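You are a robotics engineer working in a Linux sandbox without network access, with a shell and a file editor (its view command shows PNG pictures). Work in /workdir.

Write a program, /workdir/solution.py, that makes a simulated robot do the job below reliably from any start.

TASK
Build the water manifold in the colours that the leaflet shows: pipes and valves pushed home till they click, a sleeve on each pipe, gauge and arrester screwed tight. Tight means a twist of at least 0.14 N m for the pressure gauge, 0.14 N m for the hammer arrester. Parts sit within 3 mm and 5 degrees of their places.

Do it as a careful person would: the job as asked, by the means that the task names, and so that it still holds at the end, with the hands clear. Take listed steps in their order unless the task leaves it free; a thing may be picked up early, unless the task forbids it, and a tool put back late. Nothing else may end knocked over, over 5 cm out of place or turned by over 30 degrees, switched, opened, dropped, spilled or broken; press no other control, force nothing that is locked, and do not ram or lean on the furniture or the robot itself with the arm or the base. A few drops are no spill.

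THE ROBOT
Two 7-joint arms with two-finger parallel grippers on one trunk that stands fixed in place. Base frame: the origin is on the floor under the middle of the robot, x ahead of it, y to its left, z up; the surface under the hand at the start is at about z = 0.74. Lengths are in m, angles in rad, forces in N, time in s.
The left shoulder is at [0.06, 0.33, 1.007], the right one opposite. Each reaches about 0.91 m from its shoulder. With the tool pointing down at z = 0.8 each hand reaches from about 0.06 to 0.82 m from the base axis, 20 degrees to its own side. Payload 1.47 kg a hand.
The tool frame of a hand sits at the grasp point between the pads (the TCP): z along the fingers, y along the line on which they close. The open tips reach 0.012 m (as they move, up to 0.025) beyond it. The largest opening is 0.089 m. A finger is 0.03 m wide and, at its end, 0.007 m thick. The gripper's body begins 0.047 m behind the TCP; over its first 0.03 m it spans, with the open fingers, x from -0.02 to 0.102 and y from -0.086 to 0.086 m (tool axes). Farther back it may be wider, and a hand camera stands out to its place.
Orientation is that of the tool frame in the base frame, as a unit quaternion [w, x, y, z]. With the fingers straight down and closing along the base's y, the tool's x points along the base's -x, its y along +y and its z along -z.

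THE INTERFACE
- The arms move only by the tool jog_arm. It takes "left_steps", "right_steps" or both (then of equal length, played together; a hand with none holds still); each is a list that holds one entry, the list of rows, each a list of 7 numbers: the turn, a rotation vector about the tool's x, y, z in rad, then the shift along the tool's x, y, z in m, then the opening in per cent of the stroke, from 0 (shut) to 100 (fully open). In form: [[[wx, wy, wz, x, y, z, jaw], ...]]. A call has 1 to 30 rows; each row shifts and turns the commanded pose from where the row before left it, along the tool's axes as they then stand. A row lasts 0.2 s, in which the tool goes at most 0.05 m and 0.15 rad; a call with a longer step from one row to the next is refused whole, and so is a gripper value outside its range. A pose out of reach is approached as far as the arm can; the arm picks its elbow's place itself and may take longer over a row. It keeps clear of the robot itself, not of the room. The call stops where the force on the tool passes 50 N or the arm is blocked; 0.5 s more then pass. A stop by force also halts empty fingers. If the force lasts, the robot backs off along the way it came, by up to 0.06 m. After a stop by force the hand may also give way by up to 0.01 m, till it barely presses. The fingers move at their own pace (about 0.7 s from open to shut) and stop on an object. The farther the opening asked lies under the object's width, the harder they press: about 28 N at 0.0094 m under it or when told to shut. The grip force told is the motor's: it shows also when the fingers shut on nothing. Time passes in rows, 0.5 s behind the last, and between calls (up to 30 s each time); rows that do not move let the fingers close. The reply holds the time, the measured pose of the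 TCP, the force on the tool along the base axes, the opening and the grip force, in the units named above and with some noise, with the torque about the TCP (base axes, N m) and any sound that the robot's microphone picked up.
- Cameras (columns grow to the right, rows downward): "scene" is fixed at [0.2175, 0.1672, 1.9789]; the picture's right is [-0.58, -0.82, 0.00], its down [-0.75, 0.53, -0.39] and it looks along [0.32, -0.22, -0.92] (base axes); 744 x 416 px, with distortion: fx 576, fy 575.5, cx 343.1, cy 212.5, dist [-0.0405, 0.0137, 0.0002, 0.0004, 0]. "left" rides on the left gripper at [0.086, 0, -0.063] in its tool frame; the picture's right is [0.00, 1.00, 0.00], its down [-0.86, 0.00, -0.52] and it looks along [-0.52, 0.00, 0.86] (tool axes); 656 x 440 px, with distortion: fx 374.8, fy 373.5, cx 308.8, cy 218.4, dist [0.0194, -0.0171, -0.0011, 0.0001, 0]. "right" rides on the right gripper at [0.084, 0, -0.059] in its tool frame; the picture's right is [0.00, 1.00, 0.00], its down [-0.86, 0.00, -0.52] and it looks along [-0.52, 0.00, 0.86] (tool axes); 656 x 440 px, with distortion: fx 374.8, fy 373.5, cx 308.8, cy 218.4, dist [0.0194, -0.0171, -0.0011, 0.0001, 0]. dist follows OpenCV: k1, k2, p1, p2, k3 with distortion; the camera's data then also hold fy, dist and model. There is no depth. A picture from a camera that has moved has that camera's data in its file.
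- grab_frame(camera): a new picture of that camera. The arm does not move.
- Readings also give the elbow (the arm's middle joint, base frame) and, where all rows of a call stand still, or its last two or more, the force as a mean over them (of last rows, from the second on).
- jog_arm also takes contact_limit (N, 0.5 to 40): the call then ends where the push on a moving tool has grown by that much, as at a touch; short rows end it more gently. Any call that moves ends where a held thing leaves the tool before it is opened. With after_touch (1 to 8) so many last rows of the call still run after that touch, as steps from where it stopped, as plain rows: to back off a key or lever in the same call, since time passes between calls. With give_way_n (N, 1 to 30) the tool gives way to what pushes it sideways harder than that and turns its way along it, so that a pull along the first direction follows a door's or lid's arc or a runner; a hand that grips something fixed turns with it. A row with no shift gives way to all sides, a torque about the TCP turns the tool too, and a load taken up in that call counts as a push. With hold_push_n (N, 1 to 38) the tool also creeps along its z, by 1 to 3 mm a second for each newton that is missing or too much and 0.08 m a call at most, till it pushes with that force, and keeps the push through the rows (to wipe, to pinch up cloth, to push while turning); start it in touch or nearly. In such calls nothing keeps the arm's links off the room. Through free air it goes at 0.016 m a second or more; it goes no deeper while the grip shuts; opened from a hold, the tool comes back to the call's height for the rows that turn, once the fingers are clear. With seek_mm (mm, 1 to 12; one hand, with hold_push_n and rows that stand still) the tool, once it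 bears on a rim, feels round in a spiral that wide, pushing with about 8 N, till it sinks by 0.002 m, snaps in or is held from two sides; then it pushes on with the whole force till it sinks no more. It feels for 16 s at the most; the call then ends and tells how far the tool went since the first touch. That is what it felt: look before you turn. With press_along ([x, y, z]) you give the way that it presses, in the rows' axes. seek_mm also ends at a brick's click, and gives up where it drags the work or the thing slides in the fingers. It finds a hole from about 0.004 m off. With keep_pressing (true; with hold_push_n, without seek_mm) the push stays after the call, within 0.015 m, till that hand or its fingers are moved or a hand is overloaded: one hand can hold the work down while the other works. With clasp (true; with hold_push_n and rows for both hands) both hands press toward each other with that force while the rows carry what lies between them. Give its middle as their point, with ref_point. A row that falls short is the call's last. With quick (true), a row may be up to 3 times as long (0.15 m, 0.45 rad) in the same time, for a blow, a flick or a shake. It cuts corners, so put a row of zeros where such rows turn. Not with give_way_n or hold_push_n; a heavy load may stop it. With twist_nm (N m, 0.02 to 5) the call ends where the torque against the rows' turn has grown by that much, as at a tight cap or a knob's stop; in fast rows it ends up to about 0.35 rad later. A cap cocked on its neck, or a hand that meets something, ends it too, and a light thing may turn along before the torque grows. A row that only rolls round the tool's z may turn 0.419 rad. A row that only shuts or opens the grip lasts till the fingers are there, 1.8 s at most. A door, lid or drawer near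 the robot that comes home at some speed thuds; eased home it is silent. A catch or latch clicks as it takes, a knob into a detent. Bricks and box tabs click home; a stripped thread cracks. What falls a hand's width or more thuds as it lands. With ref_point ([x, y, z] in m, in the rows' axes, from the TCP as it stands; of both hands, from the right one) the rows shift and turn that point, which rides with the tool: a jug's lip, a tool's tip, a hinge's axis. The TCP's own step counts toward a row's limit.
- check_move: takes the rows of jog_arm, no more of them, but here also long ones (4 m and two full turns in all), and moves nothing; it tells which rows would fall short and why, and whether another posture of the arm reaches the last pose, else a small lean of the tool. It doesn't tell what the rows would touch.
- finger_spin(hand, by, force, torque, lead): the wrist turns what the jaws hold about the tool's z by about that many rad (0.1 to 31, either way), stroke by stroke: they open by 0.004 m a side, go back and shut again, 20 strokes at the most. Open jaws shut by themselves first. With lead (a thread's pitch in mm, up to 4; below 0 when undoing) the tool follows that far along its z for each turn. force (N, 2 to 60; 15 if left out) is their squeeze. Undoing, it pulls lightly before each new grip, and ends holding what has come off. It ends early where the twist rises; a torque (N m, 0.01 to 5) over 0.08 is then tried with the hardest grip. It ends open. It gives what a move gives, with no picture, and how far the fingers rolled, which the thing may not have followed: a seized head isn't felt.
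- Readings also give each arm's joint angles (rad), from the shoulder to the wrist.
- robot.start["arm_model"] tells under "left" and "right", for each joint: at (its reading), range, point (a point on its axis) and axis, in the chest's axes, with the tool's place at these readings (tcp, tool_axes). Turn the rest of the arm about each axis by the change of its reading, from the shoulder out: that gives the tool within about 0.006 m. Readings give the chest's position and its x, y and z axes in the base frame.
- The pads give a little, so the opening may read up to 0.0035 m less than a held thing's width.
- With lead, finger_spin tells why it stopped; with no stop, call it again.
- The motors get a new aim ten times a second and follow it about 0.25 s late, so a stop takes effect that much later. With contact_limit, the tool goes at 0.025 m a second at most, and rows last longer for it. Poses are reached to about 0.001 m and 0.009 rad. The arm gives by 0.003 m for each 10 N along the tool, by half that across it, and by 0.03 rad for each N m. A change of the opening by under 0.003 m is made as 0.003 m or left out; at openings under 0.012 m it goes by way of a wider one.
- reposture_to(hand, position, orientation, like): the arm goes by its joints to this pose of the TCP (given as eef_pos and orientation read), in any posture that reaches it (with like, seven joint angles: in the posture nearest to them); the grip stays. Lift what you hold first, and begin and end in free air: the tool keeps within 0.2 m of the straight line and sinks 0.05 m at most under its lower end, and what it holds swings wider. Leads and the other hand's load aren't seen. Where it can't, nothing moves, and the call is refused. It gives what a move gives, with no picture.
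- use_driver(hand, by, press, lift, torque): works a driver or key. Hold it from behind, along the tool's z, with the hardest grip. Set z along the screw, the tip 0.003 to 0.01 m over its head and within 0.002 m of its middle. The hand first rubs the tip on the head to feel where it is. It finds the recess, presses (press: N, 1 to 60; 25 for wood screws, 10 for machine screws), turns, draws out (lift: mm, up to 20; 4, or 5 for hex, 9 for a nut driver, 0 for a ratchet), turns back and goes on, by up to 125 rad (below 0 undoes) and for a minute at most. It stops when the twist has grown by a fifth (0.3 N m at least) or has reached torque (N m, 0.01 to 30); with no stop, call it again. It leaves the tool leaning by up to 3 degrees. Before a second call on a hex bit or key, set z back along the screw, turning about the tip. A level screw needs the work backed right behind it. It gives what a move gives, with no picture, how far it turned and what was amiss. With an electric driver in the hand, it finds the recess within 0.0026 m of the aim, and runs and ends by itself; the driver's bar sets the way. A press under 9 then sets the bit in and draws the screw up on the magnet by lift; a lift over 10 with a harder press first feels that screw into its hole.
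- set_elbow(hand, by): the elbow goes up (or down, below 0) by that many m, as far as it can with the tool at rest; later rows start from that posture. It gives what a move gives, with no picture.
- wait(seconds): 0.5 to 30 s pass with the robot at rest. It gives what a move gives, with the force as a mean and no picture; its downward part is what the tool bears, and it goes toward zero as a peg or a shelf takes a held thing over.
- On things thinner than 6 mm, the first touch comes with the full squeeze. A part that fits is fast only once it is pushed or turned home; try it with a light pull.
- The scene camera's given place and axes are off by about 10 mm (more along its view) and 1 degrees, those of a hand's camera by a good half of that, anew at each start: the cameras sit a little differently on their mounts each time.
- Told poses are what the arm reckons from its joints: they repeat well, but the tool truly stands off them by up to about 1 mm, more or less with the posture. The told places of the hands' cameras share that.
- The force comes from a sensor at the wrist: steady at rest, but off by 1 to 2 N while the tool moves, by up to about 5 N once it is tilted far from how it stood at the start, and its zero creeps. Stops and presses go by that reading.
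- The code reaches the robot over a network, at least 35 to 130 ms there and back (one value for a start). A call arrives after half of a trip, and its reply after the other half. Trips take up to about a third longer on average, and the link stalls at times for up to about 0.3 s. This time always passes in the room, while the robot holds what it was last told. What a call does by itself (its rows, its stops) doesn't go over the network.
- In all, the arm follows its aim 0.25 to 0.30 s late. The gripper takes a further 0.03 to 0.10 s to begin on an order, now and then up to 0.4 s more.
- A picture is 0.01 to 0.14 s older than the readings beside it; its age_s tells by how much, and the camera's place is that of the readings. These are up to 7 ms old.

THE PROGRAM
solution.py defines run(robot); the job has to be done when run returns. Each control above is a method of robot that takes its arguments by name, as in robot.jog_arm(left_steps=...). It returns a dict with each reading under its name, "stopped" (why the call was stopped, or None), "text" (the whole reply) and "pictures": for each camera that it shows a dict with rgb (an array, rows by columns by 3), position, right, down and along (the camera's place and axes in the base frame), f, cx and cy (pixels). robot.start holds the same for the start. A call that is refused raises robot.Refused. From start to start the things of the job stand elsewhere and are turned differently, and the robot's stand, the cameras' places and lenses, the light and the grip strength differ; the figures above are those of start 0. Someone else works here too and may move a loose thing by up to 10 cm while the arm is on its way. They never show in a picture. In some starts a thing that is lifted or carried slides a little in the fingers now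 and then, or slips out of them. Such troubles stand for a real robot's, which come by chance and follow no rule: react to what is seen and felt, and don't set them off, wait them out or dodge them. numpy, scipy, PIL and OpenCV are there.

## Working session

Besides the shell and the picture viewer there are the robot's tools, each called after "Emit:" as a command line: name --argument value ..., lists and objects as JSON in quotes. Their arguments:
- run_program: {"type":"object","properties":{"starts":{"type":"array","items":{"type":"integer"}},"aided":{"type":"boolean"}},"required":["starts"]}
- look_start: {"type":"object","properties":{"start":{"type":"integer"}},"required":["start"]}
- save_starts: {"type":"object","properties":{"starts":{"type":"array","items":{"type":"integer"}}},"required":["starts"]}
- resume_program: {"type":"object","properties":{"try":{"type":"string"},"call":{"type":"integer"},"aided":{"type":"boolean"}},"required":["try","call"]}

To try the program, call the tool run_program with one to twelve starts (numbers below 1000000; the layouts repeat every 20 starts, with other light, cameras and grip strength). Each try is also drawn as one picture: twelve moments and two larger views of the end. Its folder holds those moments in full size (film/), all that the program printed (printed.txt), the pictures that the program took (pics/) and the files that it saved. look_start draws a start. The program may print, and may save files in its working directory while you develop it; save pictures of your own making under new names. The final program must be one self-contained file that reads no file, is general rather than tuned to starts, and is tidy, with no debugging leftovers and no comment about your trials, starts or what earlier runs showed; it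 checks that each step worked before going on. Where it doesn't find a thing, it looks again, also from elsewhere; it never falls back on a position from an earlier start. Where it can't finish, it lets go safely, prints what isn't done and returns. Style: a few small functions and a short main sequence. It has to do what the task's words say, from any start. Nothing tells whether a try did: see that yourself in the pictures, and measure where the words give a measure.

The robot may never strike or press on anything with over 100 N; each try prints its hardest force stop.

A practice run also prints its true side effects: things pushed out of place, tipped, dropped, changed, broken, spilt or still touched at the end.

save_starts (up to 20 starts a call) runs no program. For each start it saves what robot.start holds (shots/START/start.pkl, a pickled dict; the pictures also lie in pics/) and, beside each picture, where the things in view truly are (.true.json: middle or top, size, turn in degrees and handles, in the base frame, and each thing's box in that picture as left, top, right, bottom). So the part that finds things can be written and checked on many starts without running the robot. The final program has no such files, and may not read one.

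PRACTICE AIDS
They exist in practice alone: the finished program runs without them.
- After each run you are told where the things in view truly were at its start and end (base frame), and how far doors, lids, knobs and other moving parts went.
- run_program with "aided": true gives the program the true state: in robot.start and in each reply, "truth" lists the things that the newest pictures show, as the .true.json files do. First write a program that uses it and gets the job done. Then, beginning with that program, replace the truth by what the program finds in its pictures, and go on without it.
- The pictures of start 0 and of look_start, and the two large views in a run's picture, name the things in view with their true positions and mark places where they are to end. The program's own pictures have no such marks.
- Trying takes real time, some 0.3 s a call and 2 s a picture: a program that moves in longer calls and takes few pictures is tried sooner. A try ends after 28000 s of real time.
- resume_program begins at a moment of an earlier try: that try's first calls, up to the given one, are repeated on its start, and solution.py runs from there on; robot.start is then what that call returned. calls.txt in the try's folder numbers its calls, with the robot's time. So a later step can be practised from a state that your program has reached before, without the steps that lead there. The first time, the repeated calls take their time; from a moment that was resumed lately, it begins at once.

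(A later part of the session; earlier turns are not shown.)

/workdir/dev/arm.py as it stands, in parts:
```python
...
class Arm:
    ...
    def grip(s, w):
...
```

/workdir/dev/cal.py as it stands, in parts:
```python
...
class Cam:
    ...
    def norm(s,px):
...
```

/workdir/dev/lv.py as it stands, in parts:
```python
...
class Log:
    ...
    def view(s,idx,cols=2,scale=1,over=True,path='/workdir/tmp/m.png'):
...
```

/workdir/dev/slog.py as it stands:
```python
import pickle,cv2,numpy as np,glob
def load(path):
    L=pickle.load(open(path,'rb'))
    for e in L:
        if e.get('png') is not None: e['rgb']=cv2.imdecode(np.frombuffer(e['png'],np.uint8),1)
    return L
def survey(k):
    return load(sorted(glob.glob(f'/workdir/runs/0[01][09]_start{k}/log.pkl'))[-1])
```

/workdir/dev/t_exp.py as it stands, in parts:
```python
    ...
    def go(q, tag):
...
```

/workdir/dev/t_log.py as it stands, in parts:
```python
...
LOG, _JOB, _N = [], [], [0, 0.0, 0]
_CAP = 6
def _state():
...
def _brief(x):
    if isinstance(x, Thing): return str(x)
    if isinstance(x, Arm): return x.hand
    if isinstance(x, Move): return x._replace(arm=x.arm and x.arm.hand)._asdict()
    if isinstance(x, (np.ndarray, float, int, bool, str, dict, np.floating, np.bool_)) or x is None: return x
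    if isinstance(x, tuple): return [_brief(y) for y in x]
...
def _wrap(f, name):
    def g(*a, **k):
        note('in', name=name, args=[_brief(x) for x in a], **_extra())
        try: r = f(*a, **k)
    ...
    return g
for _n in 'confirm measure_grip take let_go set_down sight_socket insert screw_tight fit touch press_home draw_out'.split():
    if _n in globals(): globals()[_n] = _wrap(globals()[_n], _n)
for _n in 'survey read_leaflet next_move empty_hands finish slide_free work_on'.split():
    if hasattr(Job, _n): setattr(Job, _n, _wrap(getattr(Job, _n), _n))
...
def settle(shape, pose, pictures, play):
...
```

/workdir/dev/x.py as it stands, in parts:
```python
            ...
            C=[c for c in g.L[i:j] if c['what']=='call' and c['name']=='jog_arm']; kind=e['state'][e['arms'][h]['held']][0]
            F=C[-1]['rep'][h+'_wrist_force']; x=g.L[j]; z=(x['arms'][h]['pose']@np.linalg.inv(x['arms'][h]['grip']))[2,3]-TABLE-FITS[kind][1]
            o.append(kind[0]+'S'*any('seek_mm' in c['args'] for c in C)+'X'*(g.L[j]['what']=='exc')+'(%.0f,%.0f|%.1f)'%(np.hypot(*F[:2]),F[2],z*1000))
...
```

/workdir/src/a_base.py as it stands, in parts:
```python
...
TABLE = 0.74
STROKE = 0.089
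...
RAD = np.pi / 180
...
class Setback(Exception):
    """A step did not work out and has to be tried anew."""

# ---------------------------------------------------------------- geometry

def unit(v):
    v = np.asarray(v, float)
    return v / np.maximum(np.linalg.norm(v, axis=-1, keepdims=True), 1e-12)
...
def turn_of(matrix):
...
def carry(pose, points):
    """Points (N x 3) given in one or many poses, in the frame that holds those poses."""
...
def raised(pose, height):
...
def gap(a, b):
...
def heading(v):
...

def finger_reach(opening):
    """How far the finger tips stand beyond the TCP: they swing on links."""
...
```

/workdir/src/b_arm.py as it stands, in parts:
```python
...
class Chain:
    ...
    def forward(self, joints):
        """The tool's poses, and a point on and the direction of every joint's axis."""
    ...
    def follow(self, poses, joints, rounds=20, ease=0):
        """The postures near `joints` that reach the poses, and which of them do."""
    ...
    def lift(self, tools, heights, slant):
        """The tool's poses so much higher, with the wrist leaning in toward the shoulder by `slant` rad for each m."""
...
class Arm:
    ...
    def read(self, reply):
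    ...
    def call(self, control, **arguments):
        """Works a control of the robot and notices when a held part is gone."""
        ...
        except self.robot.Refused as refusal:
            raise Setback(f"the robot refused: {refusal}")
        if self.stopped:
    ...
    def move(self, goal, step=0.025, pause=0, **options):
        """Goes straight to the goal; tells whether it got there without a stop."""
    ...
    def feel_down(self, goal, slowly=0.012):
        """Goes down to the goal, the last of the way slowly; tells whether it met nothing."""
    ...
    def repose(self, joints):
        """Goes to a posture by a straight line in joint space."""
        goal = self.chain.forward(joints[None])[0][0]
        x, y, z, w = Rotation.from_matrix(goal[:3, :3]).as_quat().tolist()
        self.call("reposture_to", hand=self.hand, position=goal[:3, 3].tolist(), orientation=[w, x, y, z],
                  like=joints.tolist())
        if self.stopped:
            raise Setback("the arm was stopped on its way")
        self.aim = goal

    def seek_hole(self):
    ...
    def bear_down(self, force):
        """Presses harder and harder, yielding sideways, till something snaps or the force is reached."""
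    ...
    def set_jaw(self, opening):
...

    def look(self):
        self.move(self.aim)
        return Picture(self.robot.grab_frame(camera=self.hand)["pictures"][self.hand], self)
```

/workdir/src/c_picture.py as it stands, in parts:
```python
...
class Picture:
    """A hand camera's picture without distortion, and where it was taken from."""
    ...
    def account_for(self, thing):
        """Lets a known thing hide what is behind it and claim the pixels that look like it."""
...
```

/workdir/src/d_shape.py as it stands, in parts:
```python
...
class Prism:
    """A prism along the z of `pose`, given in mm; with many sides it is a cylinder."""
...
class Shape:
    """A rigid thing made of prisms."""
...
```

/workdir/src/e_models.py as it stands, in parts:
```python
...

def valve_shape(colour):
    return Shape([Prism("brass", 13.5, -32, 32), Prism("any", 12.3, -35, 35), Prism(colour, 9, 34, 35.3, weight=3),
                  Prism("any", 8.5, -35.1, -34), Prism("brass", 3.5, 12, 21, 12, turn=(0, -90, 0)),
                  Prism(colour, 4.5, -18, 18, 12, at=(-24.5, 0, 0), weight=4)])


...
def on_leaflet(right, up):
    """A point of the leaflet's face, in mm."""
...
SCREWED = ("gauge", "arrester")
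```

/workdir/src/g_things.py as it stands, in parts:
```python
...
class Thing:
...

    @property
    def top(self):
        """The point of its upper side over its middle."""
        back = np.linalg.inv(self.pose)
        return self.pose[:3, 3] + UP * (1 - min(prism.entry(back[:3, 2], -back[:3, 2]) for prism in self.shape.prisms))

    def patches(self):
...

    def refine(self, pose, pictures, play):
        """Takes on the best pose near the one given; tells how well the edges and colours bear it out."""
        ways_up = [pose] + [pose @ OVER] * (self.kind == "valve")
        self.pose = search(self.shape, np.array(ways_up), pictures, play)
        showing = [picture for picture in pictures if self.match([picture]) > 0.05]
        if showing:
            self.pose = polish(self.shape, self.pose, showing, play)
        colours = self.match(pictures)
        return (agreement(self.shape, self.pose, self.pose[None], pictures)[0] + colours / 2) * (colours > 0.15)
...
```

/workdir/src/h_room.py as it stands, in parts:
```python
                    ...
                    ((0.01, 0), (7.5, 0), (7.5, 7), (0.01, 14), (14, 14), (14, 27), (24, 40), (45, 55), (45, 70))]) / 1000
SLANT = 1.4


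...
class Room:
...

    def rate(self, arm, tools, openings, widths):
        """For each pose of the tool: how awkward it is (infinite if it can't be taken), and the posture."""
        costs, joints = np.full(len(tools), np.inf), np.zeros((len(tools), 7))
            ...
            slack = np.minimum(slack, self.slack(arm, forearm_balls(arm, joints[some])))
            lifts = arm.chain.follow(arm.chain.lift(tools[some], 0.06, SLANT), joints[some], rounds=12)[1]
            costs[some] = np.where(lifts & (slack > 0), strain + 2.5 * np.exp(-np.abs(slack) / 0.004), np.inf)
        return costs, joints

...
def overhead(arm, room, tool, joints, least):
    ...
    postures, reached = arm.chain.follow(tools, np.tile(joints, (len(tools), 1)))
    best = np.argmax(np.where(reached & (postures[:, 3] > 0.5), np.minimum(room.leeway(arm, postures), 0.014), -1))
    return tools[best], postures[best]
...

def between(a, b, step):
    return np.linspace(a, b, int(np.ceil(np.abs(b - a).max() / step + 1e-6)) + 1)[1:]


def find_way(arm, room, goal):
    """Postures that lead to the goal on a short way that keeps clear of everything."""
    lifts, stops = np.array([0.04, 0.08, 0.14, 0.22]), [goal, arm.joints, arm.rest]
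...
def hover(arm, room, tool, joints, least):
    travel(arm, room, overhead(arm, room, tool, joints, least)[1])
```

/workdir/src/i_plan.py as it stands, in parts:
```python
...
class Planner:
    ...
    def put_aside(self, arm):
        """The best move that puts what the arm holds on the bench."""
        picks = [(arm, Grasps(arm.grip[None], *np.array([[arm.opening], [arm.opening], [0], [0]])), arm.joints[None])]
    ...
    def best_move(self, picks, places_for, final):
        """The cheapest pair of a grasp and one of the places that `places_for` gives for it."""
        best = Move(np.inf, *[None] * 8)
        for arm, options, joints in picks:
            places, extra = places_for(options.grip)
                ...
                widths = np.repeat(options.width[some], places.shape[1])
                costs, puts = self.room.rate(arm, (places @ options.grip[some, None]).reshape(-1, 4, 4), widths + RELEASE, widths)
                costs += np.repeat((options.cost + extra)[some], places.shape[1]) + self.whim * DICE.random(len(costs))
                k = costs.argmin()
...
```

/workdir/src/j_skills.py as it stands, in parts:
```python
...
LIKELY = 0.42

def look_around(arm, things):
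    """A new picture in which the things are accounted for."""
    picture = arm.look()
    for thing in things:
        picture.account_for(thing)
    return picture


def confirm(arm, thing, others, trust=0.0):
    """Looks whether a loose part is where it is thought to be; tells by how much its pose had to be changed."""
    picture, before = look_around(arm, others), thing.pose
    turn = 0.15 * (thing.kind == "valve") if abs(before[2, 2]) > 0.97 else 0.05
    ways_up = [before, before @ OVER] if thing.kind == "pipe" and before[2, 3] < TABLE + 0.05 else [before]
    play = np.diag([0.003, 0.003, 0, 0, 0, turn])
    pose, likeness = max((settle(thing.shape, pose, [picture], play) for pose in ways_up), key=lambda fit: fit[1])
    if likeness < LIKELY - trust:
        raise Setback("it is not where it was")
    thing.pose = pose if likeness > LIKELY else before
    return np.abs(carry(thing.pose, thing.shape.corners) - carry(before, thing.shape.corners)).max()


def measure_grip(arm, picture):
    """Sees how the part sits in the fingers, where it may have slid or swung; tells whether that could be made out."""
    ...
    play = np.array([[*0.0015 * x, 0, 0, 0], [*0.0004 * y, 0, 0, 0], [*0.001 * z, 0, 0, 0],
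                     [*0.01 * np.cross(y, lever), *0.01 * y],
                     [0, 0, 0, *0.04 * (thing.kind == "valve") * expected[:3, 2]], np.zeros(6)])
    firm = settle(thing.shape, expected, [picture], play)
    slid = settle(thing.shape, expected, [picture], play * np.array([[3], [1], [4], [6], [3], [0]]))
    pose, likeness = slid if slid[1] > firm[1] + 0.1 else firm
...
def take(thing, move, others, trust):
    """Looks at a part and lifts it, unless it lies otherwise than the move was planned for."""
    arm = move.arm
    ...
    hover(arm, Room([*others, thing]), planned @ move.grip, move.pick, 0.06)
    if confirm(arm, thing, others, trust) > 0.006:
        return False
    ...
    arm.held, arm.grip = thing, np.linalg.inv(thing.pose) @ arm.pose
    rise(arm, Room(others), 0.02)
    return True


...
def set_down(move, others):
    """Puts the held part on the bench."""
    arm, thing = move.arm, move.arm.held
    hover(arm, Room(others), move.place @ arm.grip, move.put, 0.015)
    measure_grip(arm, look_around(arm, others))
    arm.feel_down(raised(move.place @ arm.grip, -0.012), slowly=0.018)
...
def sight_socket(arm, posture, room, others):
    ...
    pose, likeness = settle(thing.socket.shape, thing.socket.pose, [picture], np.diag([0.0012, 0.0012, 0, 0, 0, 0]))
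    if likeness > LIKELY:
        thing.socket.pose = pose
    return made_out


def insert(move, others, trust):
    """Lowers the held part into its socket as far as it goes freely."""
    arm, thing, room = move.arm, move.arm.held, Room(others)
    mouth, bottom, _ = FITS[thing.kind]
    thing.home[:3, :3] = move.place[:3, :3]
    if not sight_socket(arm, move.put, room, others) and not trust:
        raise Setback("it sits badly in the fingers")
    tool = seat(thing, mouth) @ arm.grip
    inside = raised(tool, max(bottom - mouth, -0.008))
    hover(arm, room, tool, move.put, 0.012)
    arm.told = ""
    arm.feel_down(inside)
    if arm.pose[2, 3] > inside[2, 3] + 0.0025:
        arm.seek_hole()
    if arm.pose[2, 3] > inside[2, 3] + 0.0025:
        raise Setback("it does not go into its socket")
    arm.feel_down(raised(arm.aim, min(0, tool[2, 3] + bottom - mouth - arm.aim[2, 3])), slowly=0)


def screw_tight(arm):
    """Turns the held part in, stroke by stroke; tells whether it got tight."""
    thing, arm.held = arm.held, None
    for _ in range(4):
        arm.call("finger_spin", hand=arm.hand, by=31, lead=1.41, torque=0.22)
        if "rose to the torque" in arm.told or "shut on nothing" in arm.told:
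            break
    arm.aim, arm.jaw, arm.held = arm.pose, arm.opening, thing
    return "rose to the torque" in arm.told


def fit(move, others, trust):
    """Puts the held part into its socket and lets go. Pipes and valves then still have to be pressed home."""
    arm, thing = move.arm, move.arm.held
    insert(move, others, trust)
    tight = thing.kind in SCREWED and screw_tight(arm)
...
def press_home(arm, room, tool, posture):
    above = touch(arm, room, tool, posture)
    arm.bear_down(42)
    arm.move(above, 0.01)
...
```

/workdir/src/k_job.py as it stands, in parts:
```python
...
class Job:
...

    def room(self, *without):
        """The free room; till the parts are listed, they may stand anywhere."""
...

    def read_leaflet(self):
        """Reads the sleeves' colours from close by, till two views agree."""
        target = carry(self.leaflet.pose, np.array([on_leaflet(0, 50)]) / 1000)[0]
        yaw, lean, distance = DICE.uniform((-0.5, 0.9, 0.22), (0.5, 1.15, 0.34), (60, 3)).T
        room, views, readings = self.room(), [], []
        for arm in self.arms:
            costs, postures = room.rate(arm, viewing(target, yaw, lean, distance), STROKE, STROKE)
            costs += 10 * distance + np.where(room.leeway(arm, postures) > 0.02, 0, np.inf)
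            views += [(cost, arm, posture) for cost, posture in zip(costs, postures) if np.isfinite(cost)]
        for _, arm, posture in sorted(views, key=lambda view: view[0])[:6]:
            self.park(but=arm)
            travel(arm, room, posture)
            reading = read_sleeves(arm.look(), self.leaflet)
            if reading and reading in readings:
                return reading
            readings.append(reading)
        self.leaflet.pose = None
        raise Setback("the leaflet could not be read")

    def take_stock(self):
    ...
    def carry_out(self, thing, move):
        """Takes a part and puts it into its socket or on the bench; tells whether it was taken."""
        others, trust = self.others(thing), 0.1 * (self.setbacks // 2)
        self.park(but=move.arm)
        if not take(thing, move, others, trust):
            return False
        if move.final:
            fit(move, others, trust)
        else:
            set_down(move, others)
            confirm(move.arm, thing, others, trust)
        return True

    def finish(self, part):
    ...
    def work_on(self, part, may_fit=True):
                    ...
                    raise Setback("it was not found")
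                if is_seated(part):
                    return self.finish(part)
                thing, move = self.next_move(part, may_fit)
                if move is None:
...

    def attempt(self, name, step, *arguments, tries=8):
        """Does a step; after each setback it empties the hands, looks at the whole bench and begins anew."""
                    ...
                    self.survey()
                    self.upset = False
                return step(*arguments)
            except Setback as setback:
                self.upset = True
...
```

```bash
cd /workdir/dev; export OMP_NUM_THREADS=1; sed -i "s/            F=C\[-1\]\['rep'\]/            if not C or h+'_wrist_force' not in C[-1]['rep']: continue\n            F=C[-1]['rep']/" x.py; python3 x.py; python3 lv.py 14 1 84 100 | cut -c1-200
```

```text
1 gauge [0.101 0.099] ['fingers rolled: 18.85 | strokes: 7', 'fingers rolled: 6.004 | strokes: 5 | stopped: the twist at the wrist rose to the torque asked for']
1 arrester [0.117 0.113] ['fingers rolled: 18.675 | strokes: 7', 'fingers rolled: 6.336 | strokes: 5 | stopped: the twist at the wrist rose to the torque asked for']
    g(1,2|1.1) a(0,0|-1.2) pS(1,0|-3.2) p(1,0|-0.3) pS(1,0|-0.6) pS(10,5|-2.2) pS(1,2|-2.7) p(0,0|-0.2) s(0,-0|0.1) s(1,0|-0.5) s(0,0|0.9) s(1,-0|0.4) s(2,0|1.4) s(0,0|-0.1) vX(1,-1|34.5) v(1,-2|-0.6) v(1,-1|-0.9) v(0,-1|-0.3) v(1,-1|-0.2) v(0,-1|-0.5)
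   press 22/4 34/8 29/8 39/9 28/7 41/9 34/5 28/5 23/4 35/5
2 gauge [0.102 0.096] ['fingers rolled: 19.548 | strokes: 7', 'fingers rolled: 5.411 | strokes: 4 | stopped: the twist at the wrist rose to the torque asked for']
2 arrester [0.118 0.112] ['fingers rolled: 18.85 | strokes: 7', 'fingers rolled: 5.411 | strokes: 4 | stopped: the twist at the wrist rose to the torque asked for']
    g(2,1|2.1) a(0,-0|-0.9) p(0,-1|-0.1) p(2,-0|0.1) pSX(0,8|15.0) pS(3,6|-3.4) p(0,-0|-0.1) p(1,-0|-0.3) p(0,-0|0.3) s(1,-0|-1.0) s(0,-1|-1.0) s(1,-0|-1.0) s(4,-2|19.3) s(0,-1|-0.1) s(3,-0|0.6) v(1,-2|-0.4) v(0,-2|0.4) vS(7,6|-3.4) vSX(2,4|17.9) v(0,-1|-0.9) v(1,-2|-0.6) v(1,-1|-0.2) v(1,-1|0.1)
   press 21/4 26/5 37/8 42/8 37/8 16/4 31/4 32/4 27/4 34/6 24/6 31/6
3 gauge [0.104 0.098] ['fingers rolled: 18.675 | strokes: 7', 'fingers rolled: 6.667 | strokes: 7 | stopped: the twist at the wrist rose to the torque asked for']
3 arrester [0.118 0.112] ['fingers rolled: 18.85 | strokes: 7', 'fingers rolled: 6.109 | strokes: 4 | stopped: the twist at the wrist rose to the torque asked for']
    g(2,2|3.7) a(1,-1|-0.4) p(1,-0|0.2) p(0,-1|-0.9) p(0,-0|0.3) pS(1,0|-5.3) pS(0,1|-5.3) pS(1,1|-5.2) s(0,1|-0.8) s(1,-1|29.0) s(3,-0|0.7) s(0,-1|-0.1) s(3,-1|0.5) s(1,0|-0.2) v(1,-2|-0.5) v(0,-2|-0.0) v(1,-1|-0.2) v(1,-1|0.4) vSX(2,6|18.0) vSX(3,8|20.0) vSX(3,7|18.3)
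   press 20/5 22/4 37/8 40/9 23/7 21/6 25/3 31/4 33/5
9 gauge [0.101 0.098] ['fingers rolled: 18.675 | strokes: 7', 'fingers rolled: 6.336 | strokes: 5 | stopped: the twist at the wrist rose to the torque asked for']
9 arrester [0.118 0.116] ['fingers rolled: 18.675 | strokes: 7', 'fingers rolled: 5.411 | strokes: 4 | stopped: the twist at the wrist rose to the torque asked for']
    g(2,-0|1.1) a(1,-0|-0.5) p(2,-3|6.5) p(1,-0|-0.4) p(1,-0|0.1) pS(1,1|-5.7) p(1,-0|-0.2) pS(7,5|-3.6) s(0,0|0.1) s(2,-0|-0.6) s(2,0|0.5) s(0,-0|-0.7) s(1,0|0.1) s(1,-0|-0.3) v(1,-1|-0.6) v(0,-1|0.2) v(1,-1|0.1) v(0,-1|-0.7) v(1,-1|-0.0) v(0,-1|0.0) v(0,-1|0.3) v(0,-1|-0.4) v(0,-1|-0.2) v(0,-1|-0.4) vS(0,1|-3.8)
   press 18/7 34/9 16/4 41/10 32/9 18/5 28/5 27/3 25/3 31/6 32/6 18/4
84 170s r jog 1r [0. 0. 0.]  [527.6  51.9 788. ] y167 l-0 F [0. 0. 0.] o49.6 
85 172s r jog 5r [ -0.6   0.3 -60.4]  [527.9  52.1 848.4] y167 l-0 F [ 0.  0. -1.] o49.6 
86 174s r rep   [566.3 -85.1 944.6] y175 l2 F [ 0.  0. -1.] o49.1 
87 175s r rep   [ 564.  -218.2  875.5] y-175 l-0 F [ 0. -0. -1.] o49.1 
88 176s r jog 1r [0. 0. 0.]  [ 564.  -218.1  875.2] y-175 l-0 F [ 0.  0. -1.] o49.1 
89   PIC 160
89     settle 0.39 [ 3.   0.5 -2. ]
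89     settle 0.74 [-0.  -0.3 -6.2]
89     settle 0.77 [-1.3 -0.4  0. ]
90 178s r rep   [ 593.4 -215.4  888.4] y-175 l-1 F [ 0.  0. -1.] o49.1 
91 179s r jog 4r [ 0.4  0.1 15.7] {'contact_limit': 4} [ 593.1 -215.5  872.9] y-175 l-1 F [ 0.  0. -1.] o49.1 
92 182s r jog 11r [ 0.3  0.  12. ] {'contact_limit': 3} [ 593.4 -215.5  861.6] y-175 l-1 F [-0. -0. -1.] o49.1 stopped in row 11 (right hand): the force on the tool changed by as much as was asked; th
93 183s r jog 1r [0.  0.  1.1] {'contact_limit': 4} [ 593.4 -215.5  861.6] y-175 l-1 F [-1. -0.  2.] o49.1 
94 248s r fin  {'by': 31, 'lead': 1.41, 'torque': 0.22} [ 595.1 -214.5  858.3] y7 l1 F [ 0.  0. -0.] o73.2 fingers rolled: 18.85 | strokes: 7
95 292s r fin  {'by': 31, 'lead': 1.41, 'torque': 0.22} [ 595.5 -215.5  859. ] y-174 l-2 F [0. 0. 0.] o72.4 fingers rolled: 6.004 | strokes: 5 | stopped: the twist at the wrist rose to the torque aske
95    screw_tight True
96 293s r jog 1r [0. 0. 0.]  [ 595.5 -215.5  859. ] y-174 l-2 F [0. 1. 0.] o82.5 
97 296s r jog 5r [ -1.9  -0.8 -60. ]  [ 595.5 -215.6  918.9] y-174 l-2 F [-0.  0. -0.] o82.5 
98 297s r jog 1r [0. 0. 0.]  [ 595.5 -215.7  918.9] y-174 l-2 F [0. 0. 0.] o88.8 
98 ===== ['arrester']
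98 -- arrester left stop [0.42  0.225 0.792] z1.0 cost 2.2 w 26.0 op 42.0 grip [-0. 17. 40.] [ 0.   -0.87 -0.5 ]
99 301s r rep   [ 330.  -479.6 1100. ] y180 l17 F [ 0. -1. -0.] o88.8 
100 303s l rep   [ 622.9  423.2 1053.9] y158 l20 F [-0. -0. -0.] o88.8 
```

```bash
cd /workdir; python3 - <<'E'
def edit(p,*pairs):
    s=open('src/'+p).read()
    for a,b in pairs:
        assert s.count(a)==1,(p,a,s.count(a))
        s=s.replace(a,b)
    open('src/'+p,'w').write(s)

edit('a_base.py',('''

# ---------------------------------------------------------------- geometry
''','''

class Refusal(Setback):
    """The robot did not accept a call."""


# ---------------------------------------------------------------- geometry
'''),('''def finger_reach(opening):''','''def between(a, b, step):
    """Even steps from one posture to another."""
    return np.linspace(a, b, int(np.ceil(np.abs(b - a).max() / step + 1e-6)) + 1)[1:]


def finger_reach(opening):'''))

edit('b_arm.py',('''            raise Setback(f"the robot refused: {refusal}")''','''            raise Refusal(f"the robot refused: {refusal}")'''),
('''        """Goes to a posture by a straight line in joint space."""
        goal = self.chain.forward(joints[None])[0][0]
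        x, y, z, w = Rotation.from_matrix(goal[:3, :3]).as_quat().tolist()
        self.call("reposture_to", hand=self.hand, position=goal[:3, 3].tolist(), orientation=[w, x, y, z],
                  like=joints.tolist())
        if self.stopped:
            raise Setback("the arm was stopped on its way")
        self.aim = goal
''','''        """Goes to a posture by a straight line in joint space; where that is refused, the tool feels its way."""
        *way, goal = self.chain.forward(between(self.joints, joints, 0.2))[0]
        x, y, z, w = Rotation.from_matrix(goal[:3, :3]).as_quat().tolist()
        try:
            self.call("reposture_to", hand=self.hand, position=goal[:3, 3].tolist(), orientation=[w, x, y, z],
                      like=joints.tolist())
        except Refusal:
            all(self.move(tool, contact_limit=12) for tool in (*way, goal))
        if self.stopped:
            raise Setback("the arm was stopped on its way")
        self.aim = goal
'''))

edit('e_models.py',('''def valve_shape(colour):
    return Shape([Prism("brass", 13.5, -32, 32), Prism("any", 12.3, -35, 35), Prism(colour, 9, 34, 35.3, weight=3),
                  Prism("any", 8.5, -35.1, -34), Prism("brass", 3.5, 12, 21, 12, turn=(0, -90, 0)),
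                  Prism(colour, 4.5, -18, 18, 12, at=(-24.5, 0, 0), weight=4)])
''','''@cache
def handle_shape(colour):
    return Shape([Prism("brass", 3.5, 13, 21, 12, turn=(0, -90, 0)),
                  Prism(colour, 4.5, -18, 18, 12, at=(-24.5, 0, 0), weight=4)], grain=0.002)


@cache
def cap_shape(colour):
    return Shape([Prism(colour, 6, 34, 35.3), Prism("any", 13.5, -35, 35)], grain=0.002)


def valve_shape(colour):
    return Shape([Prism("brass", 13.5, -32, 32), Prism("any", 12.3, -35, 35), Prism(colour, 9, 34, 35.3, weight=3),
                  Prism("any", 8.5, -35.1, -34), *handle_shape(colour).prisms])
'''))

edit('g_things.py',('''        ways_up = [pose] + [pose @ OVER] * (self.kind == "valve")
        self.pose = search(self.shape, np.array(ways_up), pictures, play)
        showing = [picture for picture in pictures if self.match([picture]) > 0.05]
        if showing:
            self.pose = polish(self.shape, self.pose, showing, play)
        colours''','''        self.pose = search(self.shape, pose[None], pictures, play)
        showing = [picture for picture in pictures if self.match([picture]) > 0.05]
        if showing:
            self.pose = polish(self.shape, self.pose, showing, play)
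            self.check_cap(showing, 0.0)
        colours'''),
('''    def refine(self, pose, pictures, play):''','''    def check_cap(self, pictures, margin):
        """Turns a valve's pose end over end where the pictures show its cap at the other end."""
        if self.kind == "valve":
            gain, seen = support(cap_shape(self.colour), np.array([self.pose, self.pose @ OVER]), pictures)
            if gain[1] - gain[0] > margin * (seen.sum() + 40):
                self.pose = self.pose @ OVER

    def refine(self, pose, pictures, play):'''))

edit('h_room.py',('''    def rate(self, arm, tools, openings, widths):
        """For each pose of the tool: how awkward it is (infinite if it can't be taken), and the posture."""''',
'''    def rate(self, arm, tools, openings, widths, headroom=0.0):
        """For each pose of the tool: how awkward it is (infinite if it can't be taken and left), and the posture."""'''),
('''            lifts = arm.chain.follow(arm.chain.lift(tools[some], 0.06, SLANT), joints[some], rounds=12)[1]
            costs[some] = np.where(lifts & (slack > 0), strain + 2.5 * np.exp(-np.abs(slack) / 0.004), np.inf)
''','''            above = arm.chain.lift(raised(tools[some], headroom), max(0.06 - headroom, 0), SLANT)
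            lifted, reached = arm.chain.follow(above, joints[some], rounds=12)
            possible = reached & (lifted[:, 3] > BENT) & (slack > 0)
            costs[some] = np.where(possible, strain + 2.5 * np.exp(-np.abs(slack) / 0.004), np.inf)
'''),
('''SLANT = 1.4
''','''SLANT, BENT = 1.4, 0.5
'''),
('''(postures[:, 3] > 0.5)''','''(postures[:, 3] > BENT)'''),
('''def between(a, b, step):
    return np.linspace(a, b, int(np.ceil(np.abs(b - a).max() / step + 1e-6)) + 1)[1:]


''',''),
('''    travel(arm, room, overhead(arm, room, tool, joints, least)[1])
''','''    goal, posture = overhead(arm, room, tool, joints, least)
    if gap(goal, arm.chain.forward(posture[None])[0][0]) > 0.002:
        raise Setback("the place is out of reach")
    travel(arm, room, posture)
'''))

edit('i_plan.py',('''                costs, puts = self.room.rate(arm, (places @ options.grip[some, None]).reshape(-1, 4, 4), widths + RELEASE, widths)
''','''                tools = (places @ options.grip[some, None]).reshape(-1, 4, 4)
                costs, puts = self.room.rate(arm, tools, widths + RELEASE, widths, headroom)
'''),
('''        best = Move(np.inf, *[None] * 8)
''','''        mouth, bottom, _ = FITS[self.thing.kind]
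        best, headroom = Move(np.inf, *[None] * 8), 0.018 + (mouth - bottom) * final
'''),
('''        """The best move that puts what the arm holds on the bench."""''','''        """The best move that puts what the arm holds on the bench."""'''))

edit('j_skills.py',
('''def confirm(arm, thing, others, trust=0.0):
    """Looks whether a loose part is where it is thought to be; tells by how much its pose had to be changed."""
    picture, before = look_around(arm, others), thing.pose
    turn = 0.15 * (thing.kind == "valve") if abs(before[2, 2]) > 0.97 else 0.05
    ways_up = [before, before @ OVER] if thing.kind == "pipe" and before[2, 3] < TABLE + 0.05 else [before]
    play = np.diag([0.003, 0.003, 0, 0, 0, turn])
''','''def confirm(thing, picture, trust):
    """Checks that a part is where it is thought to be; tells by how much its pose had to be changed."""
    before = thing.pose
    ways_up = [before, before @ OVER] if thing.kind == "pipe" and before[2, 3] < TABLE + 0.05 else [before]
    play = np.diag([0.003, 0.003, 0, 0, 0, 0.05 * (abs(before[2, 2]) < 0.97)])
'''),
('''    thing.pose = pose if likeness > LIKELY else before
    return''','''    thing.pose = pose if likeness > LIKELY else before
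    thing.check_cap([picture], 0.7)
    return'''),
('''def measure_grip(arm, picture):''','''def find_handle(valve, picture):
    """Sees in a picture from above which way the handle of a standing valve points."""
    pose, likeness = settle(handle_shape(valve.colour), valve.pose, [picture], np.diag([0, 0, 0, 0, 0, 0.2]))
    if likeness < LIKELY:
        raise Setback("its handle is not where it should be")
    valve.pose = pose


def measure_grip(arm, picture):'''),
('''                     [*0.01 * np.cross(y, lever), *0.01 * y],
                     [0, 0, 0, *0.04 * (thing.kind == "valve") * expected[:3, 2]], np.zeros(6)])
''','''                     [*0.01 * np.cross(y, lever), *0.01 * y], np.zeros(6), np.zeros(6)])
'''),
('''[[3], [1], [4], [6], [3], [0]]''','''[[3], [1], [4], [6], [0], [0]]'''),
('''    """Looks at a part and lifts it, unless''','''    """Looks at a part and grips it, unless'''),
('''    if confirm(arm, thing, others, trust) > 0.006:''','''    if confirm(thing, look_around(arm, others), trust) > 0.006:'''),
('''    rise(arm, Room(others), 0.02)
    return True
''','''    return True
'''),
('''    arm, thing = move.arm, move.arm.held
    hover(arm, Room(others), move.place @ arm.grip, move.put, 0.015)
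''','''    arm, thing, room = move.arm, move.arm.held, Room(others)
    rise(arm, room, 0.02)
    hover(arm, room, move.place @ arm.grip, move.put, 0.015)
'''),
('''    thing.home[:3, :3] = move.place[:3, :3]
''','''    thing.home[:3, :3] = move.place[:3, :3]
    rise(arm, room, 0.02)
'''),
('''    insert(move, others, trust)
    tight = thing.kind in SCREWED and screw_tight(arm)
    let_go(arm, others)
    thing.pose = seat(thing, FITS[thing.kind][2])
    thing.fitted = tight or thing.kind == "sleeve" or "snap" in arm.told
    if thing.kind in SCREWED and not tight:
        raise Setback("it did not get tight")
    if not thing.fitted:
        confirm(arm, thing, others, trust)


def is_seated(thing):
    """Whether a part that is pushed on stands in its socket, a valve with its handle to the front."""
    askew = np.linalg.norm(turn_of(np.linalg.inv(thing.home) @ thing.pose)) * (thing.kind == "valve")
    return (thing.kind not in SCREWED and thing.is_due() and thing.pose[2, 2] > 0.97 and askew < 2.5 * RAD
            and gap(thing.pose, seat(thing, FITS[thing.kind][2])) < 0.006)
''','''    arm.told = ""
    if not is_lodged(thing) or abs(askew(thing)) > 30 * RAD:
        insert(move, others, trust)
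    elif not arm.move(nudged(thing.pose, np.append([0] * 5, -askew(thing))) @ arm.grip, pause=2, contact_limit=8):
        raise Setback("it can't be turned")
    tight = thing.kind in SCREWED and screw_tight(arm)
    let_go(arm, others)
    thing.pose = seat(thing, FITS[thing.kind][2])
    if thing.kind not in SCREWED:
        confirm(thing, look_around(arm, others), trust)
    elif not tight:
        raise Setback("it did not get tight")
    thing.fitted = tight or "snap" in arm.told


def is_lodged(thing):
    """Whether a part stands in its socket, if perhaps not yet fast."""
    return thing.is_due() and standing(thing, thing.pose) and gap(thing.pose, seat(thing, FITS[thing.kind][2])) < 0.006


def askew(thing):
    """By how much a valve's handle is turned away from the front; other parts may be turned any way."""
    return heading((np.linalg.inv(thing.home) @ thing.pose)[:3, 0]) * (thing.kind == "valve")
'''),
('''    arm.bear_down(42)''','''    arm.bear_down(45)'''))

edit('k_job.py',
('''    def read_leaflet(self):
        """Reads the sleeves' colours from close by, till two views agree."""
        target = carry(self.leaflet.pose, np.array([on_leaflet(0, 50)]) / 1000)[0]
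        yaw, lean, distance = DICE.uniform((-0.5, 0.9, 0.22), (0.5, 1.15, 0.34), (60, 3)).T
        room, views, readings = self.room(), [], []
        for arm in self.arms:
            costs, postures = room.rate(arm, viewing(target, yaw, lean, distance), STROKE, STROKE)
            costs += 10 * distance + np.where(room.leeway(arm, postures) > 0.02, 0, np.inf)
            views += [(cost, arm, posture) for cost, posture in zip(costs, postures) if np.isfinite(cost)]
        for _, arm, posture in sorted(views, key=lambda view: view[0])[:6]:
            self.park(but=arm)
            travel(arm, room, posture)
            reading = read_sleeves(arm.look(), self.leaflet)
            if reading and reading in readings:
                return reading
            readings.append(reading)
        self.leaflet.pose = None
        raise Setback("the leaflet could not be read")
''','''    def close_ups(self, target, yaws, leans, distances):
        """Pictures of a point, one after the other, from the nearest and handiest of the views given."""
        room, views = self.room(), []
        for arm in self.arms:
            costs, postures = room.rate(arm, viewing(target, yaws, leans, distances), STROKE, STROKE)
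            costs += 10 * distances + 0.3 * np.linalg.norm(postures - arm.joints, axis=1)
            costs[room.leeway(arm, postures) < 0.015] = np.inf
            views += [(cost, arm, posture) for cost, posture in zip(costs, postures) if np.isfinite(cost)]
        for _, arm, posture in sorted(views, key=lambda view: view[0])[:6]:
            self.park(but=arm)
            arm.set_jaw(STROKE)
            travel(arm, room, posture)
            yield arm.look()

    def read_leaflet(self):
        """Reads the sleeves' colours from close by, till two views agree."""
        target, readings = carry(self.leaflet.pose, np.array([on_leaflet(0, 50)]) / 1000)[0], []
        for picture in self.close_ups(target, *DICE.uniform((-0.5, 0.9, 0.22), (0.5, 1.15, 0.34), (60, 3)).T):
            reading = read_sleeves(picture, self.leaflet)
            if reading and reading in readings:
                return reading
            readings.append(reading)
        self.leaflet.pose = None
        raise Setback("the leaflet could not be read")

    def sight_handle(self, valve):
        """Looks at a standing valve from above, for the way that its handle points."""
        target = carry(valve.pose, np.array([[-0.0245, 0, 0.018]]))[0]
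        for picture in self.close_ups(target, *DICE.uniform((-1.6, 0.36, 0.16), (1.6, 0.44, 0.2), (60, 3)).T):
            picture.account_for(*self.others(valve))
            confirm(valve, picture, self.trust)
            if find_handle(valve, picture):
                return
        raise Setback("its handle was not found")
'''),
('''        others, trust = self.others(thing), 0.1 * (self.setbacks // 2)
        self.park(but=move.arm)
        if not take(thing, move, others, trust):
            return False
        if move.final:
            fit(move, others, trust)
        else:
            set_down(move, others)
            confirm(move.arm, thing, others, trust)
        return True
''','''        others = self.others(thing)
        self.park(but=move.arm)
        if not take(thing, move, others, self.trust):
            return False
        if move.final:
            fit(move, others, self.trust)
        else:
            set_down(move, others)
            confirm(thing, move.arm.look(others), self.trust)
        return True
'''),
('''    def room(self, *without):''','''    @property
    def trust(self):
        """How much less likeness will do in a picture, once a step has had several setbacks."""
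        return 0.1 * min(self.setbacks // 2, 3)

    def room(self, *without):'''),
('''                if is_seated(part):
                    return self.finish(part)
''','''                if is_lodged(part) and part.kind == "valve":
                    self.sight_handle(part)
                if is_lodged(part) and part.kind not in SCREWED and abs(askew(part)) < 2.5 * RAD:
                    return self.finish(part)
'''),
('''    def attempt(self, name, step, *arguments, tries=8):''','''    def lower_and_open(self):
        """Lowers whatever could not be put aside till it rests, and lets go."""
        for arm in self.arms:
            if arm.held:
                arm.feel_down(raised(arm.aim, TABLE - arm.aim[2, 3]), slowly=0)
                let_go(arm, self.others(arm.held))

    def attempt(self, name, step, *arguments, tries=12):'''),
('''        self.upset = False
        self.attempt("withdrawing", lambda: (self.empty_hands(), self.park()), tries=3)
''','''        """Leaves the hands empty and clear of the work."""
        for step, tries in ((self.empty_hands, 1), (self.lower_and_open, 1), (self.park, 3)):
            self.upset = False
            self.attempt("withdrawing", step, tries=tries)
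'''))
edit('j_skills.py',('''def look_around(arm, things):
    """A new picture in which the things are accounted for."""
    picture = arm.look()
    for thing in things:
        picture.account_for(thing)
    return picture


''',''),
('''    """Sees in a picture from above which way the handle of a standing valve points."""''','''    """Sees in a picture from above which way the handle of a standing valve points; tells whether it shows."""'''),
('''    if likeness < LIKELY:
        raise Setback("its handle is not where it should be")
    valve.pose = pose
''','''    if likeness > LIKELY:
        valve.pose = pose
    return likeness > LIKELY
'''))
s=open('src/j_skills.py').read().replace('look_around(arm, others)','arm.look(others)'); open('src/j_skills.py','w').write(s)
edit('b_arm.py',('''    def look(self):
        self.move(self.aim)
        return Picture(self.robot.grab_frame(camera=self.hand)["pictures"][self.hand], self)''',
'''    def look(self, things=()):
        """A new picture, in which the things are accounted for."""
        self.move(self.aim)
        picture = Picture(self.robot.grab_frame(camera=self.hand)["pictures"][self.hand], self)
        for thing in things:
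            picture.account_for(thing)
        return picture'''))
edit('k_job.py',('''    def close_ups(self, target, yaws, leans, distances):''','''    def close_ups(self, target, yaws, leans, distances, things=()):'''),
('''            yield arm.look()''','''            yield arm.look(things)'''),
('''        for picture in self.close_ups(target, *DICE.uniform((-1.6, 0.36, 0.16), (1.6, 0.44, 0.2), (60, 3)).T):
            picture.account_for(*self.others(valve))
''','''        views = DICE.uniform((-1.6, 0.36, 0.16), (1.6, 0.44, 0.2), (60, 3)).T
        for picture in self.close_ups(target, *views, self.others(valve)):
'''))
E
cat dev/kinsim.py dev/fake.py; cat dev/det.py
```

```text
"""whole flow on a kinematic fake robot (no pictures)"""
from sv import *
import sys
import sv; G=vars(sv)
class Bot:
    class Refused(Exception): pass
    def __init__(s,k):
        s.start=pickle.load(open(f'/workdir/shots/{k}/start.pkl','rb')); s.start.setdefault('stopped',None); s.start.setdefault('text','')
        s.ch={h:Chain(s.start,h) for h in('left','right')}; s.q={h:np.array(s.start[h+'_joint angles']) for h in s.ch}; s.op={h:.089 for h in s.ch}; s.width=0; s.n=0; s.short=[]
    def rep(s,text='',stopped=None):
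        s.n+=1; r=dict(stopped=stopped,text=text)
        for h in s.ch:
            T=s.ch[h].forward(s.q[h][None])[0][0]; x,y,z,w=Rotation.from_matrix(T[:3,:3]).as_quat()
            r.update({h+'_orientation':[w,x,y,z],h+'_eef_pos':T[:3,3],h+'_joint angles':s.q[h],h+'_wrist_force':[0,0,0],h+'_opening':s.op[h]})
        return r
    def jog_arm(s,left_steps=None,right_steps=None,**o):
        h='left' if left_steps else 'right'; T=s.ch[h].forward(s.q[h][None])[0][0]
        rows=(left_steps or right_steps)[0]; assert len(rows)<=30
        for r in rows:
            assert np.linalg.norm(r[:3])<=.15 and np.linalg.norm(r[3:6])<=.05
            T=T@frame(r[3:6],r[:3])
        if np.any(np.array(rows)[:,:6]):
            q,ok=s.ch[h].follow(T[None],s.q[h][None],30); s.q[h]=q[0]
            if not ok[0]: s.short.append(T[:3,3])
        s.op[h]=max(rows[-1][6]*.00089,s.width)
        shut=bool(s.op[h]==0)
        return s.rep('snap'*shut,'touch' if shut and o.get('contact_limit')==3 else None)
    def reposture_to(s,hand,like,**k): s.q[hand]=np.array(like); return s.rep()
    def finger_spin(s,**k): return s.rep('rose to the torque')
def lean_of(T): return np.degrees(np.arctan2(T[2,0],-T[2,2]))
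def say(t,m):
    a,b=t.pose@m.grip,m.place@m.grip
    return f"{t.kind[0]}{m.arm.hand[0].upper()}{'F' if m.final else 'S' if abs(m.place[2,2])>.9 else 'L'}({lean_of(a):.0f},{lean_of(b):.0f}){m.cost:.1f}"
def sim(k):
    bot=Bot(k); F=found(k); out=[]; t0=time.time(); TR=Room(found(k)); worst=[9,9]
    def locate_(thing,*a,**kw):
        f=next((f for f in F if (f.kind,f.colour)==(thing.kind,thing.colour)),None)
        if f is None: raise SystemError('lost '+str(thing))
        F.remove(f); thing.pose=f.pose
    def co(s,t,m):
        out.append(say(t,m)); bot.width=m.width-.001; r=CO(s,t,m); bot.width=0; return r
    def fw(arm,room,goal):
        way=FW(arm,room,goal); Q=np.vstack([between(*l,.02) for l in itertools.pairwise(way)])
        worst[0]=min(worst[0],room.leeway(arm,Q).min())
        if not out: worst[1]=min(worst[1],TR.leeway(arm,Q).min())
        return way
    def pr(*a):
        r=PR(*a); len(a[2])==1 and out.append(f"{r[1].hand[0]}{lean_of(r[2]):.0f}"); return r
    def do(arm,room,tool,posture,shift):
        out.append(f'DRAW{np.round(shift,2)}'); t=min(J[0].parts,key=lambda t:np.linalg.norm(t.pose[:2,3]-tool[:2,3])); F.append(Thing(t.kind,t.colour,frame(shift)@t.pose)); DO(arm,room,tool,posture,shift)
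    G.update(draw_out=do,locate=locate_,calibrate=lambda *a:0,confirm=lambda *a,**k:0,measure_grip=lambda *a,**k:True,settle=lambda sh,p,*a,**k:(p,1),look_around=lambda *a:None,find_way=fw,pressing=pr,
             read_sleeves=lambda *a:{'red':['white','yellow','green'],'blue':['white','green','orange']},print=lambda *a:out.append('**'+' '.join(a)+'**'))
    Arm.look=lambda s:None; Thing.match=lambda *a:1; Job.carry_out=co
    try: run(bot)
    except SystemError as e: out.append(str(e))
    finally: sys.stdout.write(f"{k} {time.time()-t0:.0f}s calls {bot.n} leeway {np.round(worst,3)*1000} short {np.round(bot.short,2).tolist()} "+' '.join(out).replace('-0','0')+'\n'); sys.stdout.flush()
CO,FW,PR,DO,JI,J=Job.carry_out,find_way,pressing,draw_out,Job.__init__,[]
def ji(s,r): JI(s,r); J[:]=[s]
Job.__init__=ji
if __name__=='__main__':
    for k in eval(sys.argv[1]): sim(k)
from sv import *
import sys
class Bot:
    class Refused(Exception): pass
    def __init__(s,k): s.start=pickle.load(open(f'/workdir/shots/{k}/start.pkl','rb')); s.start.setdefault('stopped',None); s.start.setdefault('text','')
def job_for(k):
    job=Job(Bot(k)); F=found(k)
    for t,f in zip(job.things,F): t.pose=f.pose
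    F=F[3:]
    def seek(ts):
        for t in ts:
            f=next(f for f in F if (f.kind,f.colour)==(t.kind,t.colour)); F.remove(f); t.pose=f.pose
    job.seek=seek; job.read_leaflet=lambda:{'red':['white','yellow','green'],'blue':['white','green','orange']}
    job.take_stock(); return job
def lean_of(T): return np.degrees(np.arctan2(T[2,0],-T[2,2]))
def say(t,m):
    a,b=t.pose@m.grip,m.place@m.grip
    return f"{t.kind[0]}{m.arm.hand[0].upper()}{'F' if m.final else 'S' if abs(m.place[2,2])>.9 else 'L'}({lean_of(a):.0f},{lean_of(b):.0f}){m.cost:.1f}"
from sv import *
import sys
def es(t,P): return agreement(t.shape,t.pose,t.pose[None],P)[0] if t.pose is not None else -1
def tl(t): return np.degrees(np.arccos(t.pose[2,2].clip(-1,1)))
def detect(k):
    arms,P=pics(k); P=P[:12]; found=[]; out=[]
    for kind,col in [('board',None),('leaflet',None),('rack',None)]+[('pipe',c) for c in('red','blue') for _ in range(3)]+[('gauge',None),('arrester',None)]+[('valve',c) for c in('red','blue') for _ in range(3)]+[('sleeve',c) for c in('green','green','yellow','orange','white','white')]:
        t=Thing(kind,col); locate(t,P,found); found.append(t)
        if t.pose is None: out.append('MISSING '+kind); continue
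        m=t.match(P)
        odd=np.abs(tl(t)-np.array([r[0] for r in KINDS[kind][2]])).min()>.1
        out.append(f'{kind[0]}{m*50+es(t,P)*100:.0f}'+(f'(t{tl(t):.0f})' if odd or (kind=='pipe' and tl(t)>1) else ''))
    out.append('| spur')
    for kind,col in [('gauge',None),('sleeve','orange'),('sleeve','white')]:
        t=Thing(kind,col); locate(t,P,found)
        if t.pose is not None: out.append(f'{kind[0]}{(col or " ")[0]}{t.match(P)*100:.0f}/{es(t,P)*100:.0f}')
    err=[]
    for t in truth(k):
        c=np.array(t['centre']); d=[np.linalg.norm((f.pose@[-.0075*(f.kind=='valve'),0,0,1])[:3]-c) for f in found if f.kind in t['name'] and f.pose is not None]; err.append(min(d+[1])*1000)
    return found,P,' '.join(out),np.array(err)
if __name__=='__main__':
    for k in eval(sys.argv[1]):
        t0=time.time(); found,P,o,err=detect(k); print(k,o,'| err %.1f %.1f %.1f'%(err[:6].max(),err[6:12].max(),err[12:].max()),'%.0fs'%(time.time()-t0),flush=True)
        pickle.dump([(f.kind,f.colour,f.pose) for f in found],open(f'../tmp/found{k}.pkl','wb'))
```

```bash
cd /workdir; python3 - <<'E'
def edit(p,*pairs):
    s=open(p).read()
    for a,b in pairs:
        assert s.count(a)==1,(p,a,s.count(a))
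        s=s.replace(a,b)
    open(p,'w').write(s)
edit('src/j_skills.py',('''    arm.told = ""
    arm.feel_down(inside)''','''    arm.feel_down(inside)'''))
edit('dev/t_log.py',("_CAP = 6","_CAP = 14"),
("    if isinstance(x, Arm): return x.hand\n","    if isinstance(x, Arm): return x.hand\n    if isinstance(x, Picture): return x.arm.hand\n"),
("args=[_brief(x) for x in a]","args=[_brief(x) for x in (a[1::-1] if name in ('confirm', 'find_handle') else a)]"),
("'confirm measure_grip","'confirm find_handle measure_grip"),("'survey read_leaflet","'survey sight_handle read_leaflet"))
edit('dev/kinsim.py',("look_around=lambda *a:None,","find_handle=lambda *a:True,"),("Arm.look=lambda s:None","Arm.look=lambda *s:None"))
E
cd dev; head -16 sv.py; export OMP_NUM_THREADS=1; python3 kinsim.py "[2,19,13]" > /tmp/a & python3 kinsim.py "[9,17,7]" > /tmp/b; wait; cat /tmp/a /tmp/b
```

```text
import glob,types,pickle,os,json,time
from slog import *
exec(''.join(open(f).read() for f in sorted(glob.glob('/workdir/src/*.py'))))
np.set_printoptions(precision=2,suppress=True,linewidth=200)
def pics(k,cal=True,L=None):
    L=L or survey(k); arms={h:types.SimpleNamespace(hand=h,mount_error=np.zeros(6),bench_colour=None,held=None) for h in('left','right')}; P=[]
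    for e in L:
        a=arms[e['hand']]; a.pose=e['pose']; a.opening=e['opening']; P.append(Picture(e,a))
    if cal:
        C=pickle.load(open('/workdir/tmp/cal.pkl','rb'))
        for h in arms:
            arms[h].mount_error=C[k,h]
            arms[h].bench_colour=np.median(np.vstack([p.rgb[:280:4,::4].reshape(-1,3) for p in P[:12] if p.arm.hand==h]),0)
    return arms,P
def truth(k): return json.load(open(f'/workdir/shots/{k}/pics/000_scene.true.json'))['things']
from mont import mont
2 88s calls 648 leeway [12. 27.] short [] gRL(-30,60)3.7 gRS(-30,60)2.0 gRF(0,0)0.0 aLL(0,0)3.1 aLS(-30,60)1.8 aRF(0,0)0.0 pLF(0,0)0.2 l0 pLF(10,10)0.5 r0 pLF(10,10)0.4 r0 pLF(0,0)0.1 l0 pLF(0,0)0.1 l0 pLF(0,0)0.1 l0 sRF(10,10)1.4 sLF(10,10)0.8 sLF(20,20)1.4 sLF(0,0)0.6 sLF(0,0)0.6 sLF(0,0)0.9 vRS(-30,60)2.3 vLF(10,10)0.4 l12 vRS(-30,60)2.5 vLF(10,10)0.6 l12 vRL(45,45)4.3 vRS(-30,60)2.5 vRF(0,0)0.6 r0 vRS(-30,60)2.4 vLF(0,0)0.3 r0 vRS(-30,60)2.8 vLF(0,0)0.4 l0 vRS(30,-60)4.0 vRF(0,0)0.5 r0 **The manifold is built.**
19 94s calls 716 leeway [14. 27.] short [] gLS(-10,42)1.7 gRF(0,0)0.0 aLL(0,0)3.2 aRS(-30,60)1.9 aRF(0,0)0.0 pLF(10,10)0.5 r0 pLF(10,10)0.6 r0 pRF(10,10)0.2 r0 pLF(0,0)0.1 l0 pLF(0,0)0.1 l0 pRF(0,0)0.1 r0 sRF(0,0)0.7 sLF(20,20)1.1 sLF(20,20)1.1 sLF(0,0)0.6 sLF(0,0)0.6 sRF(20,20)1.4 vRL(0,0)4.2 vRS(45,-45)2.2 vLF(-10,-10)0.4 **red valve: the place is out of reach** vRF(10,10)0.7 r12 vRL(0,0)3.8 vLS(45,-45)2.6 vRF(0,0)0.5 r0 vRS(60,-30)2.7 vRF(0,0)0.7 r0 vRS(-30,60)2.1 vRF(0,0)0.3 l0 vRL(0,0)4.7 vRS(-30,60)2.4 vLF(0,0)0.5 **blue valve: the place is out of reach** vRF(0,0)0.9 r0 vRS(-30,60)2.6 vLF(10,10)0.6 r0 **The manifold is built.**
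13 22s calls 100 leeway [15. 27.] short [] vRL(20,20)4.0 gLS(20,20)1.5 gLF(0,0)0.1 aRS(60,-30)2.9 **arrester: there is no free way** lost arrester
9 70s calls 589 leeway [14. 27.] short [] vRL(30,30)4.4 gLF(0,0)0.3 aLS(-30,60)3.5 aRF(0,0)0.0 pLF(0,0)0.2 l0 pLF(0,0)0.3 l0 pLF(0,0)0.1 l0 pLF(0,0)0.1 l0 pLF(0,0)0.1 l0 pLF(0,0)0.0 l0 sLF(0,0)0.6 sLF(0,0)0.7 sLF(10,10)0.8 sLF(45,45)3.4 sLF(0,0)0.6 sRF(0,0)1.0 vRS(-30,60)2.1 vLF(0,0)0.3 l0 vLS(45,-45)2.3 vLF(0,0)0.4 l0 vRS(45,-45)2.5 vLF(-10,-10)0.7 l12 vRS(45,-45)2.4 vLF(0,0)0.3 l0 vRS(-30,60)2.3 vLF(0,0)0.4 l0 vRS(-30,60)2.3 vLF(0,0)0.5 l0 **The manifold is built.**
17 81s calls 628 leeway [13. 27.] short [] gLS(20,20)1.5 gRF(0,0)0.0 aLL(0,0)3.2 aLS(45,-45)1.9 aRF(0,0)0.0 pLF(0,0)0.2 l0 pLF(0,0)0.3 l0 pLF(0,0)0.1 l0 pLF(0,0)0.1 l0 pLF(0,0)0.1 l0 pLF(0,0)0.0 l0 sLF(10,10)0.8 sLF(0,0)0.7 sLF(-10,-10)1.1 sLF(0,0)0.6 sLF(20,20)1.2 sRF(0,0)0.6 vRS(45,-45)2.2 vLF(0,0)0.3 l0 vRS(45,-45)2.4 vLF(0,0)0.5 l0 vRL(0,0)3.8 vRS(-30,60)2.5 vLF(-10,-10)0.7 r12 vLS(45,-45)2.4 vLF(0,0)0.4 l0 vRL(0,0)3.5 vRS(-30,60)2.3 vLF(0,0)0.4 l0 vRS(-30,60)2.5 vRF(0,0)0.6 r0 **The manifold is built.**
7 385s calls 784 leeway [13. 27.] short [] gLS(0,0)1.3 gRF(0,0)0.0 aLS(45,-45)3.0 aRF(0,0)0.6 pLF(10,10)0.5 l12 pLF(10,10)0.5 l12 pLF(20,20)0.5 r12 pLF(0,0)0.1 l0 pLF(0,0)0.1 l0 pLF(0,0)0.1 l0 sLF(10,10)0.9 sLF(20,20)1.1 sRF(10,10)0.8 sLF(0,0)0.6 sLF(0,0)0.6 sLF(0,0)0.8 vRL(10,10)3.6 vRS(-30,60)2.3 vLF(10,10)0.5 l12 vRS(45,-45)2.2 DRAW[0.03 0.01  0.  ] DRAW[0.03 0.01  0.  ] DRAW[0.03 0.01  0.  ] DRAW[0.03 0.01 0.  ] DRAW[0.03 0.01  0.  ] DRAW[0.03 0.01 0.  ] DRAW[0.03 0.01  0.  ] DRAW[0.03 0.01 0.  ] DRAW[0.03 0.01  0.  ] DRAW[0.03 0.01 0.  ] DRAW[0.03 0.01  0.  ] **red valve: it takes too many moves** lost red valve
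```

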